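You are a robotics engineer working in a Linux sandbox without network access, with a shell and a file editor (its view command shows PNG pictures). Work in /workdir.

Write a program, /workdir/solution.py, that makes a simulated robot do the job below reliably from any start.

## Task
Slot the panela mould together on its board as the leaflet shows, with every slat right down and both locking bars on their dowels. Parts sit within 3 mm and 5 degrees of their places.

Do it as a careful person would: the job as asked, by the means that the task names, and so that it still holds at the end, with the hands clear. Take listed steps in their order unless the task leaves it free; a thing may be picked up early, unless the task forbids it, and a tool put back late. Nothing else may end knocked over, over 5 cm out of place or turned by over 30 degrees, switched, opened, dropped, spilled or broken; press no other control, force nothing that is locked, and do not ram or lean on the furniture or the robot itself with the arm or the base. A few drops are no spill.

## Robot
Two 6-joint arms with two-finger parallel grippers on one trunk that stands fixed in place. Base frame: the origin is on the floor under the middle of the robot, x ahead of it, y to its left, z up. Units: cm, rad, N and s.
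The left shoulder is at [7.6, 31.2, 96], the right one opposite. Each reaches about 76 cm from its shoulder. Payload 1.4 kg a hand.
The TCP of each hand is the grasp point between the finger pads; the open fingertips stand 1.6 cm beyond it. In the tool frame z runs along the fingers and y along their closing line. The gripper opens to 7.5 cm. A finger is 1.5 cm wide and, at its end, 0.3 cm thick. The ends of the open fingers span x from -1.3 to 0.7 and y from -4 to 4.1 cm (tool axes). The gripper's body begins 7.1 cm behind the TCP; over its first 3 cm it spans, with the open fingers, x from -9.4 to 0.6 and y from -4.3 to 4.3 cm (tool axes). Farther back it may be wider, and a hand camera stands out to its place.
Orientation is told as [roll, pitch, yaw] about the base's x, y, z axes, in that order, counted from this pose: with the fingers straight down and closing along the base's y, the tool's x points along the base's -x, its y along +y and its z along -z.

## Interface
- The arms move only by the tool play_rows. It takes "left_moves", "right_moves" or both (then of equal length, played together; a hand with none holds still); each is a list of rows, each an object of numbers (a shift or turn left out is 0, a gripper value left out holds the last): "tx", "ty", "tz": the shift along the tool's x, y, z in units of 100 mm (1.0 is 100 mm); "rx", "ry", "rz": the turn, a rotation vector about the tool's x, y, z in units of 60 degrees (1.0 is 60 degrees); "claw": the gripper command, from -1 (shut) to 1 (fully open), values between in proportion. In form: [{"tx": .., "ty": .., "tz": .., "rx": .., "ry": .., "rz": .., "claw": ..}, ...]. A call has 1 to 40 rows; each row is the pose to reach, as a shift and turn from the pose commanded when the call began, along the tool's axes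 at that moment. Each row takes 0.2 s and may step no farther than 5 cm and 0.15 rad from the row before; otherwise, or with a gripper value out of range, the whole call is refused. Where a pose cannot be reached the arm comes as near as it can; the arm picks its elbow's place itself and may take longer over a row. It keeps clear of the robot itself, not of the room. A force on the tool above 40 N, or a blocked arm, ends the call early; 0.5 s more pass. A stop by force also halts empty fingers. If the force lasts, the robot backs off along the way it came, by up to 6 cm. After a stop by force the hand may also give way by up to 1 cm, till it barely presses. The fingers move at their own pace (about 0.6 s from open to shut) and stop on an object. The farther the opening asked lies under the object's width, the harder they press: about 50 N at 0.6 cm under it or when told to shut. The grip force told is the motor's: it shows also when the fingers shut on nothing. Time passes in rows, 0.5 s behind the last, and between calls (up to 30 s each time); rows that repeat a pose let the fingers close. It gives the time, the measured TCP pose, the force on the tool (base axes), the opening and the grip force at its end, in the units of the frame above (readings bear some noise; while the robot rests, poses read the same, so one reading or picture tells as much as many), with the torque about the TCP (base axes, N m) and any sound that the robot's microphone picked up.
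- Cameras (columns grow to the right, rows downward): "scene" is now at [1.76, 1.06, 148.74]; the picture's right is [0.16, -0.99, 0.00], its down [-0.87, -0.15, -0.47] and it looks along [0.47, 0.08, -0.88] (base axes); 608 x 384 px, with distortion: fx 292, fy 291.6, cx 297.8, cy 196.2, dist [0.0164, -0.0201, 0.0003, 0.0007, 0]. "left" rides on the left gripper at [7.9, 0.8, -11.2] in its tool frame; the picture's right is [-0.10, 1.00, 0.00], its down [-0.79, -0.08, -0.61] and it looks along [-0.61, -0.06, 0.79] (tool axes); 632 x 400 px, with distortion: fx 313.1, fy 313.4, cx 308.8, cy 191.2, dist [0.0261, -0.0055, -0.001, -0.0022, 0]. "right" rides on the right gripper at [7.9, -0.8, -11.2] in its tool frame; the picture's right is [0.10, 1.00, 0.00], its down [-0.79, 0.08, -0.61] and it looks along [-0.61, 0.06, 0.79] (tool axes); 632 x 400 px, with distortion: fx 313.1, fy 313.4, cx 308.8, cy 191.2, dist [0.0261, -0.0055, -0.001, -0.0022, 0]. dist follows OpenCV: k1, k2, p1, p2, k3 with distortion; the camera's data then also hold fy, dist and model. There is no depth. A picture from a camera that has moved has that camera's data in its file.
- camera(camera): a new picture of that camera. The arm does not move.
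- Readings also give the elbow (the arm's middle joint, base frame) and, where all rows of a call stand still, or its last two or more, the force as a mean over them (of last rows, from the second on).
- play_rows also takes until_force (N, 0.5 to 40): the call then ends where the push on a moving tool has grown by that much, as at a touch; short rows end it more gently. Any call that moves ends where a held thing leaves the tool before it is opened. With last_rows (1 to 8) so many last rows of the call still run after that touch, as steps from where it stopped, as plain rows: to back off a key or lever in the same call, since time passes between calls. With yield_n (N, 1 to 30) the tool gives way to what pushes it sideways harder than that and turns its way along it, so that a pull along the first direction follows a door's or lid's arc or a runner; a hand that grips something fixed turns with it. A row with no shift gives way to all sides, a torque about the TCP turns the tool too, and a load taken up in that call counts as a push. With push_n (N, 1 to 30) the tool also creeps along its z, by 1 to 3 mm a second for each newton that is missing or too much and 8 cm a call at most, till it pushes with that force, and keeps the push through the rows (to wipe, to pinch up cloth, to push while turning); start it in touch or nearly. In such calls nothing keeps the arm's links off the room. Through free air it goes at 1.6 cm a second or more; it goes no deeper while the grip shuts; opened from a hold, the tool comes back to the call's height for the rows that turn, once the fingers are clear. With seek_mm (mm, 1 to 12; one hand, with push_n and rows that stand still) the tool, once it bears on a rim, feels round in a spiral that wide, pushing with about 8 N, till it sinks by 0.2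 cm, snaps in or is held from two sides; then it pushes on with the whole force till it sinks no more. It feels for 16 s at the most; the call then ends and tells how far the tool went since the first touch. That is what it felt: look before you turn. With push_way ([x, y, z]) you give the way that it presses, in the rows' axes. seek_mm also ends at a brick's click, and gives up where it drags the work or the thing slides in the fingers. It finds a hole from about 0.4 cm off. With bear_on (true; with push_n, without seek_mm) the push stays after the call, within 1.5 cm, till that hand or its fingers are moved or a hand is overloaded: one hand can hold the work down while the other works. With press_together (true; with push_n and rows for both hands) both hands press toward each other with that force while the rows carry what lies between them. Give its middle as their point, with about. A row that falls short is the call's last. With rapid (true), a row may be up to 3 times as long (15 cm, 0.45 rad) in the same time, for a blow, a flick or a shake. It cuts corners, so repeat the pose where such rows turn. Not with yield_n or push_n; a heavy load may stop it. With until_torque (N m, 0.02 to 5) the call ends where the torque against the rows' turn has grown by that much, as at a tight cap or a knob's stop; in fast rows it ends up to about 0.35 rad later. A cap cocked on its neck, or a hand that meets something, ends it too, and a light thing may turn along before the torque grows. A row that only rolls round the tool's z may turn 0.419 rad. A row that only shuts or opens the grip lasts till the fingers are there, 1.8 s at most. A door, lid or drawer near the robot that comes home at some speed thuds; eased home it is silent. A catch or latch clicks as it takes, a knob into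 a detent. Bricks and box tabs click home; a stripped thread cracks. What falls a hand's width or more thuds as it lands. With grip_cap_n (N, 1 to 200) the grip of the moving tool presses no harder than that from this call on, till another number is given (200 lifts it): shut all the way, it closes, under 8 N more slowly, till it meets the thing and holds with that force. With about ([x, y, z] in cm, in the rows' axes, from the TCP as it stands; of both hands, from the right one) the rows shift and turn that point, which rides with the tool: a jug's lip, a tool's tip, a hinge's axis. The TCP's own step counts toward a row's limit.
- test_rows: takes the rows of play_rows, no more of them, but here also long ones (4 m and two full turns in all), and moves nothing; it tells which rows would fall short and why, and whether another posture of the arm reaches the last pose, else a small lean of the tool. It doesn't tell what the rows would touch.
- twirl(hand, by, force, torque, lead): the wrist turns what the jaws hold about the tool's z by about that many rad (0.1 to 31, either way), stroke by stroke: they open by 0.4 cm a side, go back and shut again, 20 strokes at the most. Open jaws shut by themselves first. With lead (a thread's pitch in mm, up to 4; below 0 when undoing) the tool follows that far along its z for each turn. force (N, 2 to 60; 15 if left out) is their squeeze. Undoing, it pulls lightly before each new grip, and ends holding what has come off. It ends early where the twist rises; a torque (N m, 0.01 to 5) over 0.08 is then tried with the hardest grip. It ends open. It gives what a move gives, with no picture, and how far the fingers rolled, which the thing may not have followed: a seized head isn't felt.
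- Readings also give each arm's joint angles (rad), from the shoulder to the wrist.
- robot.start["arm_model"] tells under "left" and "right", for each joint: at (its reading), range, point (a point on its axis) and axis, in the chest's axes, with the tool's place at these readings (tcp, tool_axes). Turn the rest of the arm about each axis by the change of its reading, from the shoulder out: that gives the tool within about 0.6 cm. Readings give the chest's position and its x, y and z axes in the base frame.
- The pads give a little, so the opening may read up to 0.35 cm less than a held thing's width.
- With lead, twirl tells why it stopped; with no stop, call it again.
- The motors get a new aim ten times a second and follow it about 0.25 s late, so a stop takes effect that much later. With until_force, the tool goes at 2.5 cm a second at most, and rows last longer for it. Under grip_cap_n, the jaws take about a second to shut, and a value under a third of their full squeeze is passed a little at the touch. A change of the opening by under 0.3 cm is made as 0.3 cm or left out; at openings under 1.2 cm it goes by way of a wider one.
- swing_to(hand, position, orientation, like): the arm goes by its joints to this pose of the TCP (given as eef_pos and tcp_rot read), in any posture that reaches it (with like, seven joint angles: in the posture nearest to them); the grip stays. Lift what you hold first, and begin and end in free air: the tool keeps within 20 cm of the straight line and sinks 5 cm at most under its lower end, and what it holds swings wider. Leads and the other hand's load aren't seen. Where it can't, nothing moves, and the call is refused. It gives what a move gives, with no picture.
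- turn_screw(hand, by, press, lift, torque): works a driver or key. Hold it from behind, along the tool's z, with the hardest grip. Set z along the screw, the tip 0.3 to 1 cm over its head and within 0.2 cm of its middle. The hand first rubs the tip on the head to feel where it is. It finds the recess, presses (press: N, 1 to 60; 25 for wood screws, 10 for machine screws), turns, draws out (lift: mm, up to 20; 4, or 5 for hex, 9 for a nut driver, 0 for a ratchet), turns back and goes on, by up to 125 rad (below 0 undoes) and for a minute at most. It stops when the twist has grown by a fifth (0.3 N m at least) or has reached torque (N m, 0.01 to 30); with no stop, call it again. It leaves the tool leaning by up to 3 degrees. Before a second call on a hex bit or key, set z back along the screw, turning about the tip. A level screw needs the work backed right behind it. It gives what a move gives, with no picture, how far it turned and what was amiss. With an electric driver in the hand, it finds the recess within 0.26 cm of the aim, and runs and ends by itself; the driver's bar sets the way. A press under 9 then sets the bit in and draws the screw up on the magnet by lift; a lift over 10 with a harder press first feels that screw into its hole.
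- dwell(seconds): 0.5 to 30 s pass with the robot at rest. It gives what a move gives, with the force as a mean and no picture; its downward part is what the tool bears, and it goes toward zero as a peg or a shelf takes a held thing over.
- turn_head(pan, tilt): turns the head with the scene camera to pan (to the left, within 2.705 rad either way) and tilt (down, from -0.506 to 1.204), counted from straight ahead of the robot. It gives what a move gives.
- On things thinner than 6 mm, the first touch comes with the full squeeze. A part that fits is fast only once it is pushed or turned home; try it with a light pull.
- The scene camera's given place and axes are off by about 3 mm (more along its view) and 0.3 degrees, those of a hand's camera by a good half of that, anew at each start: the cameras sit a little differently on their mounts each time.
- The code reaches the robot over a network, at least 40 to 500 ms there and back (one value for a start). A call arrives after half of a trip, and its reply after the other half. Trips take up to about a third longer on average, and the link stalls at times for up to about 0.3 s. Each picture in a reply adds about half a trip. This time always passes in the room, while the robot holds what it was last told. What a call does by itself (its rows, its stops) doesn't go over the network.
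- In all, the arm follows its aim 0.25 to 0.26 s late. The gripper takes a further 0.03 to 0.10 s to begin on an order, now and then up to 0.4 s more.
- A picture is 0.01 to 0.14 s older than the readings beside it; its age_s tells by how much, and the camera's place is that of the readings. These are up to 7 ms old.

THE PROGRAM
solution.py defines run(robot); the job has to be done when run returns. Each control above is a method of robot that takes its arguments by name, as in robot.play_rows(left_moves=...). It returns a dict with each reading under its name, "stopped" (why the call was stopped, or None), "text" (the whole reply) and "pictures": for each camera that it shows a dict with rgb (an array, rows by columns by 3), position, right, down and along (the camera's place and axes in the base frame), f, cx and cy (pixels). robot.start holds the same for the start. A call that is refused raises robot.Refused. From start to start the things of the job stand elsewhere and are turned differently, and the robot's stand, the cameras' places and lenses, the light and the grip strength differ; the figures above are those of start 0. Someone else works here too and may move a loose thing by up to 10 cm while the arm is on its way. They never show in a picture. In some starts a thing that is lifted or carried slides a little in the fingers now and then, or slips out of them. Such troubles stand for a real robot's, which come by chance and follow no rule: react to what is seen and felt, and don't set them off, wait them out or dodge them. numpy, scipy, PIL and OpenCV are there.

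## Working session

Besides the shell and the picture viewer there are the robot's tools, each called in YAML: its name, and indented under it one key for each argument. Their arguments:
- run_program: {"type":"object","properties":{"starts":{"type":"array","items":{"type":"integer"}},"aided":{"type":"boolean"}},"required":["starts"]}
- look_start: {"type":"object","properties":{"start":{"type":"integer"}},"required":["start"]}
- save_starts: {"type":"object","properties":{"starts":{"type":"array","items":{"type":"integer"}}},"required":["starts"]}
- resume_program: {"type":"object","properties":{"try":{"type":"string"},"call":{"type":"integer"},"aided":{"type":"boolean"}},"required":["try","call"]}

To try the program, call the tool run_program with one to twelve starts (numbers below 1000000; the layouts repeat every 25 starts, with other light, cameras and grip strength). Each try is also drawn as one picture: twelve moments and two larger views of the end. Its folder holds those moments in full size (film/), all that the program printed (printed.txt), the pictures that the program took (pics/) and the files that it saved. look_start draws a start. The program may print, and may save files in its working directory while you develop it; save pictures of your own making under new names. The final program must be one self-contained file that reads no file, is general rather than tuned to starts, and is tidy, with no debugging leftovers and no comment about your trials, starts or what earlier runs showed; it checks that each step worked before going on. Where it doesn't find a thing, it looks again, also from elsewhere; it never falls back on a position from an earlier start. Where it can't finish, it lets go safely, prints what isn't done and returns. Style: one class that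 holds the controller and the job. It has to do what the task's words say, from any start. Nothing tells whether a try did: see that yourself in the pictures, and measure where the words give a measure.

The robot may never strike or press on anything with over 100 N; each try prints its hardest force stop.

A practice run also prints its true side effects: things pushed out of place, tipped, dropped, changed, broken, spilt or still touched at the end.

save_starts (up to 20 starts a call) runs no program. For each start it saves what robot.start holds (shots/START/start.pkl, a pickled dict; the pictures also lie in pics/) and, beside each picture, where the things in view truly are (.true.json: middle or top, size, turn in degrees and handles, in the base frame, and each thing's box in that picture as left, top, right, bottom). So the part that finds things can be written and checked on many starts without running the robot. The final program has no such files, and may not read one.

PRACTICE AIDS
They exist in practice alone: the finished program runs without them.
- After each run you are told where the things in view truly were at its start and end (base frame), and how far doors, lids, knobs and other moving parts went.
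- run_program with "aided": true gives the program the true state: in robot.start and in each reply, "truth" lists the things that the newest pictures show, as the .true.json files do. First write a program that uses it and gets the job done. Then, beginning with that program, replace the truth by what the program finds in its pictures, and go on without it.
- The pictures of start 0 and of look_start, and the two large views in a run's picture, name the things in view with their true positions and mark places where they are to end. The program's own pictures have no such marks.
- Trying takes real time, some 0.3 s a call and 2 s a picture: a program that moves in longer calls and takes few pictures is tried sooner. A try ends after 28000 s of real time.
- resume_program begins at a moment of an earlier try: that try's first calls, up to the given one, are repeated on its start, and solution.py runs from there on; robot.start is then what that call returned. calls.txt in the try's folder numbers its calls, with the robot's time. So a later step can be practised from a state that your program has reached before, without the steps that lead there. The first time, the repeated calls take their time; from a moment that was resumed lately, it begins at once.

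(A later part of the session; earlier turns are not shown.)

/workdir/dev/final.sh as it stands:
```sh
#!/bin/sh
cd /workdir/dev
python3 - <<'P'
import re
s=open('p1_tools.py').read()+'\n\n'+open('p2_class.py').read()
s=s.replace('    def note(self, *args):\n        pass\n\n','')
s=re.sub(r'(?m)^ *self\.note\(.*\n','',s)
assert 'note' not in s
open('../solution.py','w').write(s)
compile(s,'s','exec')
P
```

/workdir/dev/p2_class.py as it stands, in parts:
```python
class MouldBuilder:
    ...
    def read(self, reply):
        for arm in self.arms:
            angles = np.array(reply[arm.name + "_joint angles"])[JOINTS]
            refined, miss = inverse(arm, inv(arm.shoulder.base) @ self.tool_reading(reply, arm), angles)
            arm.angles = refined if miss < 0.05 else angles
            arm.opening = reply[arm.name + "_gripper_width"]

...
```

```bash
cd /workdir/dev && sed -n 421,760p p2_class.py
```

```text
            scores = rate(trials)
            trials, scores = trials[np.argsort(-scores)[:keep]], np.sort(scores)[::-1][:keep]
            for _ in range(40):
                steps = normal(size=trials.shape) * (self.random.random(trials.shape) < 0.5)
                children = trials + blur * steps * (1, 1, 1, 0.6, 0.1, 0.1) * self.random.choice((0.4, 1, 2), (keep, 1))
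                rated = rate(children)
                trials, scores = np.where((rated > scores)[:, None], children, trials), np.maximum(rated, scores)
        distinct = []
        for trial in trials[np.argsort(-scores)][:max(1, (scores > 0.7 * scores.max()).sum())]:
            if all(np.abs((trial - other) * (1, 1, 1, 2, 10, 10)).max() > 0.8 for other in distinct):
                distinct.append(trial)
        return inv(self.where(self.table)) @ poses(*np.split(np.array(distinct[:8]), 2, axis=1))

    def evidence(self, part, views):
        """How well both the edges and the colours of some pictures bear out a part's place, from 0 to 1."""
        points, place = edge_points(part.shape), self.where(part)
        votes = np.concatenate([colour_votes(view, view.likeness, points, inv(view.mount) @ place) for view in views])
        return min(self.match(part), 0.6 + 0.4 * votes.sum() / (np.abs(votes).sum() + 10))

    def hunt(self, part, views, spread):
        """Looks for a part in the free seats, else all around its last place; gives how well it was found."""
        seats = [seat for seat in part.layer.seats + part.layer.rests if seat.part is None]
        before = self.save()
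        self.fit_best(views, [part], [
            (0, partial(self.attach, part, seat.fixture, seat.place, SEATED)) for seat in seats])
        if self.evidence(part, views) < 0.72:
            self.restore(before)
            self.fit_best(views, [part], [
                (1, partial(self.attach, part, self.table, place, (0.25, 0.25, 0.25, 0.08, 0.02, 0.02)))
                for place in self.candidates(part, views, spread)])
            if part.name == "locking bar" and self.where(part)[2, 2] < 0:
                self.attach(part, self.table, self.local(part) @ pose(rx=np.pi), np.zeros(6))
            self.doubt(part, (0.1, 0.1, 0.1, 0.03, 0.005, 0.005))
        self.note("hunt", part, self.match(part), self.evidence(part, views), part.shown)
        return self.evidence(part, views)

    def backdrop(self, view, part):
        """Readies a picture for the search for a part: fixes its camera in the room and masks what is known."""
        self.fit_best([view], self.standing())
        view.frame, view.mount = None, self.where(view.frame) @ view.mount
        (view.depth, materials, within), material = self.render(view, 1), part.shape[0].material
        view.hidden |= ~within
        view.likeness = likeness(view.palette + 0.01 * sum(self.palettes.values()), material)[tints(view)]
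        view.likeness[(view.hidden > 0) | (materials == material) & (view.likeness > 0)] = 0
        if parts := [other for other in self.parts if other.known and other.found > 0.5 * other.shown]:
            edges = self.edges(view, parts)
            along = 2 * edges.across[:, ::-1] * [-1, 1]
            strokes = np.rint(np.stack([edges.pixels - along, edges.pixels + along], axis=1)).astype(np.int32)
            cv2.polylines(view.hidden, list(strokes), False, 1, 2)
        return view

    def recover(self, part):
        """Finds a part that has fallen or been moved: from close by, else first with the head's camera."""
        last = self.local(part)
        for attempt in range(3):
            if attempt:
                self.survey([self.board])
                self.hunt(part, [self.backdrop(self.picture(), part)], 8 * attempt)
            spot = np.r_[np.clip(self.where(part)[:2, 3], (40, -50), (66, 55)), self.where(self.table)[2, 3] + 3]
            part.known = False
            arm, views = self.arms[0 if spot[1] > 0 else 1], []
            for heading in (-0.6, 0.6):
                self.hover(arm, spot, heading)
                views.append(self.backdrop(self.picture(arm), part))
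            if self.hunt(part, views, 4) > 0.66:
                seats = [seat for seat in part.layer.seats + part.layer.rests if seat.part is None]
                self.assign(part, next((seat for seat in seats if self.sits_in(part, seat)), None))
                return
            self.attach(part, self.table, last, np.zeros(6))
            part.known = False
        raise RuntimeError(f"a {part.name} is not to be seen")

    def sits_in(self, part, seat):
        ends = np.array([(-part.layer.span, 0, 0), (part.layer.span, 0, 0)])
        placed = carry(inv(self.where(seat.fixture) @ seat.place) @ self.where(part), ends)
        misses = placed - ends * np.sign(placed[1, 0])
        upright = self.where(part)[2, 2] > 0.9
        return upright and max(misses[:, 2].max(), np.abs(misses[:, :2]).max()) < (0.5 if seat.entry > 1 else 1.2)

    def leave(self, part, spread):
        """Takes a part to stay where it is now, within a spread."""
        self.attach(part, self.table, inv(self.where(self.table)) @ self.where(part), spread)

    def lose(self, part):
        self.assign(part, None)
        self.leave(part, np.zeros(6))
        part.known = part.suspect = False

    # ------------------------------------------------------------ moving

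    @staticmethod
    def tool_reading(reply, arm):
        turn = Rotation.from_euler("xyz", reply[arm.name + "_tcp_rot"]).as_rotvec()
        return pose(*reply[arm.name + "_eef_pos"], *turn) @ FINGERS_DOWN

    def other(self, arm):
        return self.arms[arm is self.arms[0]]

    def read(self, reply):
        for arm in self.arms:
            angles = np.array(reply[arm.name + "_joint angles"])[JOINTS]
            refined, miss = inverse(arm, inv(arm.shoulder.base) @ self.tool_reading(reply, arm), angles)
            arm.angles = refined if miss < 0.05 else angles
            arm.opening = reply[arm.name + "_gripper_width"]

    def solve(self, arm, tool, start):
        """The joint readings, near to a start, at which the tool truly has this pose, and by how much they miss it."""
        offsets = self.state[arm.slot]
        goal = inv(self.where(arm.shoulder)) @ tool @ inv(self.local(arm.wrist) @ self.local(arm.tool))
        angles, miss = inverse(arm, goal, start + offsets)
        return angles - offsets, miss

    def play(self, arm, aims):
        """Sends the arm through these joint aims, one to a row, and checks that it still has what it held."""
        steps = []
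        for last, aim in zip([arm.aim] + aims, aims):
            step = twist(inv(forward(arm, last)[0]) @ forward(arm, aim)[0])
            steps += list(np.linspace(last, aim, 2 + int(max(norm(step[:3]) / 4, norm(step[3:]) / 0.12)))[1:])
        for first in range(0, len(steps), 40):
            back = inv(forward(arm, arm.aim)[0])
            rows = [dict(zip(ROW_KEYS, map(float, twist(back @ forward(arm, aim)[0]) / ROW_UNITS)), claw=arm.claw)
                    for aim in steps[first:first + 40]]
            reply = self.robot.play_rows(**{arm.name + "_moves": rows})
            self.read(reply)
            arm.aim = arm.angles if reply["stopped"] else steps[first:first + 40][-1]
            arm.synced &= not reply["stopped"]
            for hand in self.arms:
                if hand.held and hand.opening < hand.grip.width - 0.6:
                    part, hand.held = hand.held, None
                    self.lose(part)
                    raise RuntimeError(f"a {part.name} slipped out of the fingers")
            if reply["stopped"]:
                raise RuntimeError(reply["stopped"])

    def follow(self, arm, path):
        """Takes the joints along a path; their aims lead them by their friction."""
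        aims, aim, anchor = [], arm.aim, arm.angles
        for angles in path:
            moving = np.abs(angles - anchor) > 0.002
            aim = np.where(moving, angles + SAG + PLAY * np.sign(angles - anchor), aim)
            anchor = np.where(moving, angles, anchor)
            aims.append(aim)
        self.play(arm, aims + [aim])

    @staticmethod
    def shares(rows):
        """The shares of a way done after each row, with a soft start and end, at this many rows of top speed."""
        count = int(np.ceil(1.5 * max(rows, 0.1)))
        return (1 - np.cos(np.pi * np.arange(1, count + 1) / count)) / 2

    def move(self, arm, tool, pace=1.2):
        """Takes the tool to a pose nearby along a straight line, by at most pace in a row."""
        start = self.where(arm.tool)
        shift, turn = tool[:3, 3] - start[:3, 3], twist(inv(start) @ tool)[3:]
        path = [arm.angles]
        for share in self.shares(max(norm(shift) / pace, norm(turn) / 0.08)):
            path.append(self.solve(arm, pose(*shift * share) @ start @ pose(0, 0, 0, *turn * share), path[-1])[0])
        self.follow(arm, path[1:])

    def depth_under(self, arm, tool):
        """How far the hand and its load reach down below the safe height over all that is on the table."""
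        points = hand_cloud(arm.opening, arm.side, arm.mount)[::3]
        if arm.held:
            points = np.vstack([points, carry(self.local(arm.held), arm.held.corners)])
        tops = [carry(self.where(thing), thing.corners)[:, 2].max() for thing in self.standing()]
        return max(tops + [TABLE_HEIGHT + DOWEL_TOP]) + 1.7 - carry(tool, points)[:, 2].min()

    def rise(self, arm):
        tool = self.where(arm.tool)
        if (depth := self.depth_under(arm, tool)) > 0.6:
            self.move(arm, pose(z=depth) @ tool, 1.0)

    def sync(self, arm):
        """Commands the pose at which the arm stands, so that its command is known again."""
        aim = arm.angles + SAG
        told = arm.shoulder.base @ forward(arm, aim)[0]
        turn = Rotation.from_matrix((told @ FINGERS_DOWN)[:3, :3]).as_euler("xyz")
        with suppress(self.robot.Refused):
            self.read(self.robot.swing_to(hand=arm.name, position=told[:3, 3].tolist(), orientation=turn.tolist()))
            arm.aim, arm.synced = aim, True

    def travel(self, arm, tool):
        """Takes the tool up, over everything on the table, and down to a pose."""
        self.rise(arm)
        arm.watching = False
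        if not arm.synced or (np.abs(arm.aim - SAG - arm.angles) > 2 * PLAY + 0.015).any():
            self.note("sync", arm.name, arm.synced, (arm.aim - SAG - arm.angles) * 1000)
            self.sync(arm)
        depth = max(0.0, self.depth_under(arm, tool))
        start, end = self.where(arm.tool)[:3, 3], pose(z=depth) @ tool
        shift, turn = end[:3, 3] - start, self.solve(arm, end, arm.zero)[0] - arm.angles
        shoulder, hand = self.where(arm.shoulder), self.local(arm.wrist) @ self.local(arm.tool)
        bend, path = min(0.8, arm.angles[ELBOW], arm.angles[ELBOW] + turn[ELBOW]), []
        for share in self.shares(max(norm(shift) / (2.2 if arm.held else 3.2), norm(turn) / 0.12)):
            angles = arm.angles + share * turn
            way = shoulder @ forward(arm, angles + self.state[arm.slot])[0] @ hand
            way[:3, 3] = start + share * shift
            arch = min(2.0, norm(shift) / 10) * np.sin(np.pi * share)
            angles = self.solve(arm, pose(z=max(0.0, self.depth_under(arm, way) + arch)) @ way, angles)[0]
            path.append(angles + FOLD * max(0.0, bend - angles[ELBOW]))
        self.follow(arm, path)
        if depth > 0.6:
            self.move(arm, tool)

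    def park(self, arm, aside=0.0):
        """Takes a hand out of the way: off the table, or over the rack on its side while it holds a part."""
        x, y, _ = self.where(self.long_rack if arm.side > 0 else self.cross_rack)[:3, 3]
        tool = (pose(x, y, 100) if arm.held else pose(25 - aside, (47 + aside) * arm.side, 97)) @ FINGERS_DOWN
        if arm.held:
            tool[:3, :3] = self.where(arm.tool)[:3, :3]
        if norm(tool[:3, 3] - self.where(arm.tool)[:3, 3]) > 3:
            self.travel(arm, tool)

    def make_way(self, arm, spot):
        """Parks a hand that is near to where the other is to work."""
        if arm.side * (self.where(arm.tool)[1, 3] - spot[1]) < 18:
            self.park(arm)
        arm.watching = False

    def deviation(self, arm, focus, goal):
        return twist(inv(self.where(arm.tool) @ focus) @ goal)

    def nudge(self, arm, focus, goal, weights):
        """One small step of a frame on the tool toward a goal, by those joints that promise the least error."""
        tool, slope = self.locate(arm.tool)
        error = weights * self.deviation(arm, focus, goal)
        slope = weights[:, None] * (adjoint(inv(tool @ focus)) @ slope[:, arm.slot])
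        options = []
        for joints in (list(choice) for size in range(1, 7) for choice in combinations(range(6), size)):
            used, step = slope[:, joints], np.zeros(6)
            step[joints] = np.linalg.solve(used.T @ used + 3 * np.eye(len(joints)), used.T @ error)
            options.append((norm(error - slope @ step) ** 2 + 0.5 * norm(used * JITTER[joints]) ** 2, step))
        step = min(options, key=lambda option: option[0])[1]
        step *= min(1.0, 0.05 / (np.abs(step).max() + 1e-9))
        way = np.sign(step)
        lead = np.clip(way * (arm.aim - arm.angles - SAG), 0.8 * PLAY, 2 * PLAY)
        self.play(arm, [np.where(way != 0, arm.angles + SAG + step + way * lead, arm.aim)])

    def settle(self, arm, focus, goal, weights, tolerance, tries):
        """Steers a frame on the tool onto a goal; gives the weighted error that is left."""
        for _ in range(tries):
            if norm(weights * self.deviation(arm, focus, goal)) < tolerance:
                break
            self.nudge(arm, focus, goal, weights)
        return norm(weights * self.deviation(arm, focus, goal))

    def wiggle(self, arm):
        """Works the joints to and fro about their aims, so that a chamfer can guide the held part."""
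        rows = np.arange(1, 22)[:, None]
        sway = np.sin(rows * np.array([1.05, 0.8, 0.8, 0.6, 0.9, 0.7])) * np.minimum(1, (21 - rows) / 8)
        self.play(arm, list(arm.aim + 1.5 * PLAY * sway))

    def set_fingers(self, arm, opening):
        arm.claw = 2 * opening / FULL_OPENING - 1
        self.play(arm, [arm.aim] * 3)

    # ------------------------------------------------------------ planning

    def relief(self, part):
        """The height of whatever stands at each cell of the table, without this part."""
        relief = np.full(GRID_SIZE, self.where(self.table)[2, 3], np.float32)
        pieces = [carry(self.where(thing), piece.corners) for thing in self.standing(part) for piece in thing.shape]
        for corners in sorted(pieces, key=lambda corners: corners[:, 2].max()):
            cells = np.rint((corners[:, :2] - GRID_CORNER) / GRID_CELL).astype(np.int32)[:, ::-1]
            cv2.fillConvexPoly(relief, cv2.convexHull(cells.copy()), float(corners[:, 2].max()))
        return relief

    def opening(self, grip, place):
        """How wide the fingers open round a part: less between the dowels and slats of the mould."""
        x, y, _ = (inv(self.where(self.board)) @ place)[:3, 3]
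        return grip.width + (min(grip.gap, 0.8) if abs(x) < 15 and abs(y) < 9 else grip.gap)

    def strain(self, arm, grip, place, reliefs, lift):
        """A cost for holding a part at a place by a grip and lifting it; infinite where the arm can't do it."""
        tool = place @ grip.tool
        if tool[2, 2] > 0.4:
            return np.inf
        cloud = hand_cloud(self.opening(grip, place), arm.side, arm.mount)
        fingers, points = cloud[:, 2] > -3.5, carry(tool, cloud)
        bare, near, far = (points[:, 2] - height_at(relief, points) for relief in reliefs)
        if bare[fingers].min() < -0.05 or far[~fingers].min() < 0.3:
            return np.inf
        angles, miss = self.solve(arm, tool, arm.zero)
        if miss > 0.1 or np.minimum(angles - arm.low, arm.high - angles).min() < 0.06:
            return np.inf
        miss = self.solve(arm, pose(z=lift) @ tool, angles)[1]
        crowding = min(1.0, 3 * max(0.0, -near[fingers].min())) + max(0.0, 1.5 - far[~fingers].min())
        return np.inf if miss > 1.5 else 12 * max(0.0, 1.05 - angles[ELBOW]) ** 2 + 2 * miss + crowding

    def holds(self, part, grips, place, reliefs):
        """The cost of each arm and grip, by their numbers, that can take up or set down a part at a place."""
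        lift = max(0.0, self.where(self.table)[2, 3] + DOWEL_TOP + 1.7 - carry(place, part.corners)[:, 2].min())
        costs = {(a, g): self.strain(arm, grip, place, reliefs, lift)
                 for (a, arm), (g, grip) in product(enumerate(self.arms), enumerate(grips))
                 if (place @ grip.point)[2, 2] > 0.65}
        return {key: cost for key, cost in costs.items() if np.isfinite(cost)}

    def arrivals(self, part, seat, reliefs):
        """The ways to set a part in a seat, either way round."""
        grips = part.layer.grips
        return [Record(key=(a, g), arm=self.arms[a], grip=grips[g], seat=seat, place=place, cost=cost + grips[g].cost)
                for place in (seat.place, seat.place @ pose(rz=np.pi))
                for (a, g), cost in self.holds(part, grips, self.where(seat.fixture) @ place, reliefs).items()]

    def handover(self, starts, arrivals, reliefs):
        """The best way for one hand to take a part and hold it out for the other, which can set it down."""
        meetings = [pose(x, 3, self.where(self.table)[2, 3] + 16, rz=yaw) @ pose(rx=roll) for x, yaw, roll in
                    product((45, 51), np.arange(8) * np.pi / 4, np.radians((-85, -50, -25, 25, 50, 85)))]
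        pairs, costs = [], {}
        for (cost, arm, grip), end in product(starts, arrivals):
            if arm is not end.arm:
                pairs.append((cost + end.cost, arm, grip, end))
        plans = []
        for cost, arm, grip, end in sorted(pairs, key=lambda pair: pair[0]):
            hands = (arm, grip), (end.arm, end.grip)
            first, second = (carry(g.tool, hand_cloud(g.width + g.gap, a.side, a.mount)) for a, g in hands)
            if KDTree(first).query(second, distance_upper_bound=1.8)[0].min() < 1.8:
                continue
            for a, g in hands:
                if (a.name, id(g)) not in costs:
                    costs[a.name, id(g)] = np.array([self.strain(a, g, place, reliefs, 0) +
                                                     (place @ g.tool)[2, 2] + 1 for place in meetings])
            both = sum(costs[a.name, id(g)] for a, g in hands)
            if np.isfinite(both.min()):
                meeting = meetings[both.argmin()]
                plans.append(Record(cost=cost + both.min(), arm=arm, grip=grip, meeting=meeting, end=end))
            if len(plans) > 12 or len(costs) > 60:
                break
        return min(plans, key=lambda plan: plan.cost, default=None)

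    def plan(self, part, seat):
        """The next move of a part toward a seat: straight there, to a stop on the way, or into the other hand."""
        layer, relief = part.layer, self.relief(part)
        reliefs = [cv2.dilate(relief, np.ones((size, size))) for size in (1, 5, 13)]
        holder = next((arm for arm in self.arms if arm.held is part), None)
        if holder:
            starts = {(a, g): 0.0 for (a, arm), (g, grip) in product(enumerate(self.arms), enumerate(layer.grips))
                      if arm is holder and grip is holder.grip}
        else:
            starts = self.holds(part, layer.grips, self.where(part), reliefs)
```

```bash
cd /workdir/dev && sed -n 761,1063p p2_class.py
```

```text
        def cheapest(begins, ends):
            return min((Record(cost=begins[end.key] + end.cost, arm=end.arm, grip=end.grip, meeting=None, end=end)
                        for end in ends if end.key in begins), key=lambda plan: plan.cost, default=None)

        last = self.arrivals(part, seat, reliefs)
        ends, plan = list(last), cheapest(starts, last)
        if plan and plan.cost < DETOUR + 0.5:
            return plan
        for stop in layer.seats + layer.rests:
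            if stop.part is None and stop is not seat:
                onward = cheapest(self.holds(part, layer.grips, self.where(stop.fixture) @ stop.place, reliefs), last)
                for end in self.arrivals(part, stop, reliefs) if onward else ():
                    end.cost += onward.cost + DETOUR
                    ends.append(end)
        plan = cheapest(starts, ends)
        if plan or not ends:
            return plan
        if holder:
            return self.handover([(0.0, holder, holder.grip)], ends, reliefs)
        grips = layer.grips + layer.rescues
        starts = [(cost + grips[g].cost, self.arms[a], grips[g])
                  for (a, g), cost in self.holds(part, grips, self.where(part), reliefs).items()]
        return self.handover(starts, ends, reliefs)

    # ------------------------------------------------------------ handling a part

    def pick(self, part, arm, grip):
        """Takes a part where it lies, or out of the other hand."""
        giver, focus = self.other(arm), inv(grip.tool) @ grip.point
        weights = np.array([1, 1, 0.7, 5, 5, 5])

        def point(height):
            return self.where(part) @ grip.point @ pose(z=height)

        def descend(height, tries):
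            self.settle(arm, focus, point(height), weights, 0.18, tries)
            return self.deviation(arm, focus, point(height))[2] > -0.5

        if giver.held is not part:
            self.make_way(giver, point(0)[:3, 3])
        opening = self.opening(grip, self.where(part))
        self.rise(arm)
        arm.claw = 2 * opening / FULL_OPENING - 1
        self.travel(arm, point(7) @ inv(focus))
        self.doubt(part, (0.1, 0.1, 0.02, 0.01, 0.003, 0.005))
        self.look(arm, part)
        self.move(arm, point(grip.depth + 1.1) @ inv(focus))
        self.look(arm, part)
        if all(descend(height, tries) or descend(height, 3) for height, tries in
               ((grip.depth + 0.4, 6), (grip.depth - 0.2, 3), (grip.depth / 2 - 0.1, 2), (0, 3))):
            self.set_fingers(arm, 0)
        self.note("grip", part, arm.opening, self.deviation(arm, focus, point(0))[:3])
        if not -0.35 < arm.opening - grip.width < 0.25:
            self.set_fingers(arm, opening)
            self.move(arm, point(5) @ inv(focus))
            raise RuntimeError(f"the fingers missed a {part.name}")
        offset = twist(inv(self.where(arm.tool)) @ self.where(part) @ grip.tool) * (1, 0, 1, 0, 1, 0)
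        spread = 0.6 * SLIDE + (0, 0.02, 0, 0.005, 0, 0.005)
        self.attach(part, arm.tool, pose(*offset) @ inv(grip.tool), spread, grip.tool)
        self.assign(part, None)
        arm.held, arm.grip = part, grip
        if giver.held is part:
            giver.held = None
            self.set_fingers(giver, giver.grip.width + giver.grip.gap)
            away = inv(giver.grip.tool) @ giver.grip.point
            self.move(giver, self.where(giver.tool) @ away @ pose(z=6) @ inv(away))
            self.park(giver)
        self.rise(arm)

    def lower(self, part, arm, seat, place):
        """Lines a held part up over a seat and lowers it in; tells whether the seat has taken it."""
        span, bottom = part.layer.span, pose(z=part.corners[:, 2].min())
        weights = np.array([1, 1, 0.4, 2, span / 2, max(4, span)])
        aside = np.zeros(2)

        def goal(height):
            return self.where(seat.fixture) @ place @ pose(*aside, height)

        def steer(height, tolerance, tries):
            return self.settle(arm, self.local(part) @ bottom, goal(height) @ bottom, weights, tolerance, tries)

        def look():
            self.look(arm, seat.fixture)
            if self.match(part) < 0.4:
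                raise RuntimeError(f"a {part.name} sits askew in the fingers")

        def ends():
            return carry(inv(goal(0)) @ self.where(part), [(-span, 0, 0), (span, 0, 0)])[:, 2]

        self.make_way(self.other(arm), goal(0)[:3, 3])
        dowels = self.where(self.table)[2, 3] + DOWEL_TOP - (goal(0) @ bottom)[2, 3]
        self.travel(arm, goal(max(seat.entry + 2.5, dowels + 0.7)) @ inv(self.local(part)))
        self.watch(self.other(arm), goal(2)[:3, 3])
        self.doubt(part, 0.5 * SLIDE, arm.grip.tool)
        look()
        if seat.first_entry:
            self.move(arm, goal(seat.first_entry + 0.7) @ inv(self.local(part)))
            steer(seat.first_entry + 0.4, 0.15, 6)
        for attempt in range(4):
            self.move(arm, goal(seat.entry + 0.8) @ inv(self.local(part)), 0.8)
            steer(seat.entry + 0.5, 0.18, 6)
            for _ in range(4):
                look()
                error = steer(seat.entry + 0.35, 0.1, 0)
                if error > 0.12 and steer(seat.entry + 0.35, 0.1, 8) > 0.8 and error > 0.8:
                    raise RuntimeError(f"something is in the way of a {part.name}")
                if error < 0.18:
                    break
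            self.note("over", part, seat, place)
            for depth in (0.0, 0.4, 0.8) if seat.entry else ():
                steer(seat.entry - depth, 0.12, 2)
            if seat.entry and ends().mean() > seat.entry - 0.45:
                self.note("blocked", part, ends())
                self.wiggle(arm)
            if not seat.entry or ends().mean() < seat.entry - 0.45:
                self.move(arm, goal(-0.6) @ inv(self.local(part)), 0.6)
            for stuck in (False, True):
                if stuck:
                    self.wiggle(arm)
                self.doubt(part, 0.5 * SLIDE, arm.grip.tool)
                self.doubt(seat.fixture, 0.5 * SHIFT)
                self.doubt(arm.wrist, (0.1, 0.1, 0.1, 0.004, 0.004, 0.004))
                look()
                self.note("pressed", part, seat, place)
                offset = norm((inv(goal(0)) @ self.where(part))[:2, 3] + aside)
                if ends().max() < 0.6 or offset > 0.45:
                    break
            if offset < 0.45 and ends().max() < max(0.6, seat.entry - 0.45 * (attempt == 0)):
                return True
            aside = self.random.normal(0, 0.07, 2)
        return False

    def release(self, part, arm):
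        """Lets a part go and takes the hand up."""
        self.play(arm, [arm.angles + SAG])
        opening, arm.held = arm.grip.width + 0.65, None
        self.leave(part, (0.15, 0.15, 0.3, 0.03, 0.03, 0.015))
        self.set_fingers(arm, opening)
        self.move(arm, pose(z=6.5) @ self.where(arm.tool), 1.0)

    def check(self, views, part, seat):
        """Sees in pictures whether a part is right down in a seat; else where it is, or that it is lost."""
        now = inv(self.where(seat.fixture)) @ self.where(part)
        place = max((seat.place, seat.place @ pose(rz=np.pi)), key=lambda place: place[:3, 0] @ now[:3, 0])
        self.fit_best(views, [part], [
            (0, partial(self.attach, part, seat.fixture, place, SEATED)),
            (4, partial(self.attach, part, seat.fixture, now, (0.2, 0.2, 0.5, 0.05, 0.05, 0.02)))])
        self.note("released", part, seat, place)
        if self.match(part) < 0.45:
            self.lose(part)
        else:
            self.assign(part, seat if self.sits_in(part, seat) else None)
        return part.seat is seat

    def place(self, part, end):
        """Sets a held part into a seat and checks it there."""
        arm, seat = end.arm, end.seat
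        if not self.lower(part, arm, seat, end.place):
            raise RuntimeError(f"a {part.name} does not go into its place")
        self.release(part, arm)
        self.doubt(seat.fixture, 0.5 * SHIFT)
        if not self.check(self.look(arm, seat.fixture, part), part, seat):
            raise RuntimeError(f"a {part.name} is not right down in its place")

    def put_down(self, arm):
        """Lowers whatever a hand holds onto the lowest spot of the rack on its side, and lets go."""
        part, rack = arm.held, self.where(self.long_rack if arm.side > 0 else self.cross_rack)
        relief, points = self.relief(part), edge_points(part.shape)[:, 0]

        def fall(tool):
            there = carry(tool @ self.local(part), points)
            return (there[:, 2] - height_at(relief, there)).min()

        self.park(self.other(arm))
        self.rise(arm)
        tool, middle = self.where(arm.tool), self.where(part)[:3, 3]
        options = [pose(*(spot - middle) * (1, 1, 0)) @ tool
                   for spot in carry(rack, [(0, y, 0) for y in np.arange(-2, 3) * RACK_PITCH])]
        self.travel(arm, max(options, key=lambda option: fall(option) - 3 * self.solve(arm, option, arm.zero)[1]))
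        self.move(arm, pose(z=-fall(self.where(arm.tool))) @ self.where(arm.tool), 0.6)
        self.release(part, arm)
        self.lose(part)

    # ------------------------------------------------------------ the job

    def advance(self, layer):
        """Does the next thing toward filling a layer's seats, the first free one that can be served."""
        held = [arm.held for arm in self.arms if arm.held]
        for number, seat in enumerate(layer.seats):
            placed = [other.part for other in layer.seats if other.part]
            loose = [part for part in layer.parts if part.known and not any(part is other for other in placed)]
            loose.sort(key=lambda part: part.seat is not None)
            later = [other.part for other in layer.seats[number + 1:] if other.part and other.waiting]
            for part in (held or later + loose) if seat.part is None else ():
                if plan := self.plan(part, seat):
                    self.carry_out(part, plan, seat)
                    return
        if not held:
            raise RuntimeError(f"no {layer.name} can be brought to its place")
        self.put_down(next(arm for arm in self.arms if arm.held))

    def carry_out(self, part, plan, seat):
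        """Moves a part as planned; until it is set down, the move counts against the part and the grip."""
        self.note("plan", part, plan)
        part.mishaps, part.suspect = part.mishaps + 1, True
        plan.grip.cost += 0.5
        if not plan.arm.held:
            self.pick(part, plan.arm, plan.grip)
        if plan.meeting is not None:
            self.park(plan.end.arm)
            self.travel(plan.arm, plan.meeting @ plan.grip.tool)
            self.doubt(part, SLIDE, plan.grip.tool)
            self.fit_best([self.picture(plan.arm)], [part])
            self.pick(part, plan.end.arm, plan.end.grip)
        self.place(part, plan.end)
        plan.grip.cost -= 0.5
        part.mishaps, part.suspect, plan.end.seat.waiting = 0, False, plan.end.seat is not seat

    def round_up(self):
        """Sets down a held part that keeps failing, and searches for the parts whose places are in doubt."""
        for arm in self.arms:
            if arm.held and arm.held.mishaps >= 2:
                arm.held.mishaps = 0
                self.put_down(arm)
        if any(arm.held for arm in self.arms):
            return
        for part in self.parts:
            in_mould = part.seat and part.seat.fixture is self.board
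            if part.known and (part.suspect or part.absences >= 3 and not in_mould):
                self.note("absent", part)
                self.lose(part)
        for part in self.parts:
            if not part.known:
                self.recover(part)

    def inspect(self):
        """Looks over the finished mould from both sides and checks every part once more."""
        views = []
        for arm in self.arms:
            self.park(arm)
        for arm, x in zip(self.arms, (-4, 4)):
            self.watch(arm, (self.where(self.board) @ pose(x, 0, SLAT_TOP))[:3, 3])
            views.append(self.sight(arm, self.board))
        if not all(views):
            raise RuntimeError("the board is not where it was")
        for part in self.parts:
            self.fit_best(views, [part])
            if self.match(part) < 0.55:
                self.check(views, part, part.seat)
        return self.next_layer() is None

    def next_layer(self):
        return next((layer for layer in self.layers if not all(seat.part for seat in layer.seats)), None)

    def explore(self):
        """Finds the board and the racks, and looks at each rack from close by."""
        self.survey([self.board, self.long_rack, self.cross_rack])
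        for arm, rack in zip(self.arms[::-1], (self.cross_rack, self.long_rack)):
            self.hover(arm, self.where(rack)[:3, 3])
            self.look(arm, rack)

    def build(self):
        """Goes on, through setbacks, until the mould is finished or nothing helps any more."""
        explored, setbacks = False, 0
        for _ in range(40):
            try:
                if not explored:
                    self.explore()
                    explored = True
                elif setbacks:
                    self.survey([self.board])
                self.round_up()
                if layer := self.next_layer():
                    self.advance(layer)
                elif self.inspect():
                    return
                setbacks = 0
            except self.troubles as trouble:
                print("Setback:", trouble)
                self.note("setback", trouble)
                setbacks += 1
                if setbacks == 8:
                    return

    def note(self, *args):
        pass

    def run(self):
        self.build()
        for arm in self.arms:
            for step in (self.put_down, self.park) if arm.held else (self.park,):
                try:
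                    step(arm)
                except self.troubles as trouble:
                    print("Setback:", trouble)
        for layer in self.layers:
            if missing := sum(seat.part is None for seat in layer.seats):
                print(f"Not done: {missing} of {len(layer.seats)} {layer.name}s are not in place.")


def run(robot):
    MouldBuilder(robot).run()
```

```bash
cd /workdir/dev && python3 - <<'P'
s=open('p2_class.py').read()
old='''            arm.aim = arm.angles if reply["stopped"] else steps[first:first + 40][-1]
            arm.synced &= not reply["stopped"]
            for hand in self.arms:
'''
new='''            arm.aim = steps[first:first + 40][-1]
            for hand in self.arms if reply["stopped"] else ():
                hand.aim, hand.synced = hand.angles, False
            for hand in self.arms:
'''
assert s.count(old)==1
open('p2_class.py','w').write(s.replace(old,new))
P
./final.sh && cd .. && awk 'length>120' solution.py | wc -l && wc -l solution.py && grep -n "truth\|open(\|note\|VERBOSE" solution.py; diff dev/final_24of24.py solution.py; python3 -m pyflakes solution.py 2>/dev/null; cp solution.py dev/final_v6.py; ls /workdir
```

```text
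0
1518 solution.py
564c564
<         thing.name, thing.shape, thing.known = name, shape, False
---
>         thing.name, thing.shape, thing.known, thing.seat = name, shape, False, None
758c758,760
<         if self.match(target, apart) < 0.55:
---
>         # A slat seen edge-on shows few edges, so a good fit of the board or rack that it sits in backs it up.
>         backed = target.seat and self.match(target.seat.fixture) > 0.65
>         if self.match(target, apart) < (0.42 if backed else 0.55):
1009,1010c1011,1013
<             arm.aim = arm.angles if reply["stopped"] else steps[first:first + 40][-1]
<             arm.synced &= not reply["stopped"]
---
>             arm.aim = steps[first:first + 40][-1]
>             for hand in self.arms if reply["stopped"] else ():
>                 hand.aim, hand.synced = hand.angles, False
dev
pics
runs
shots
solution.py
start0
```

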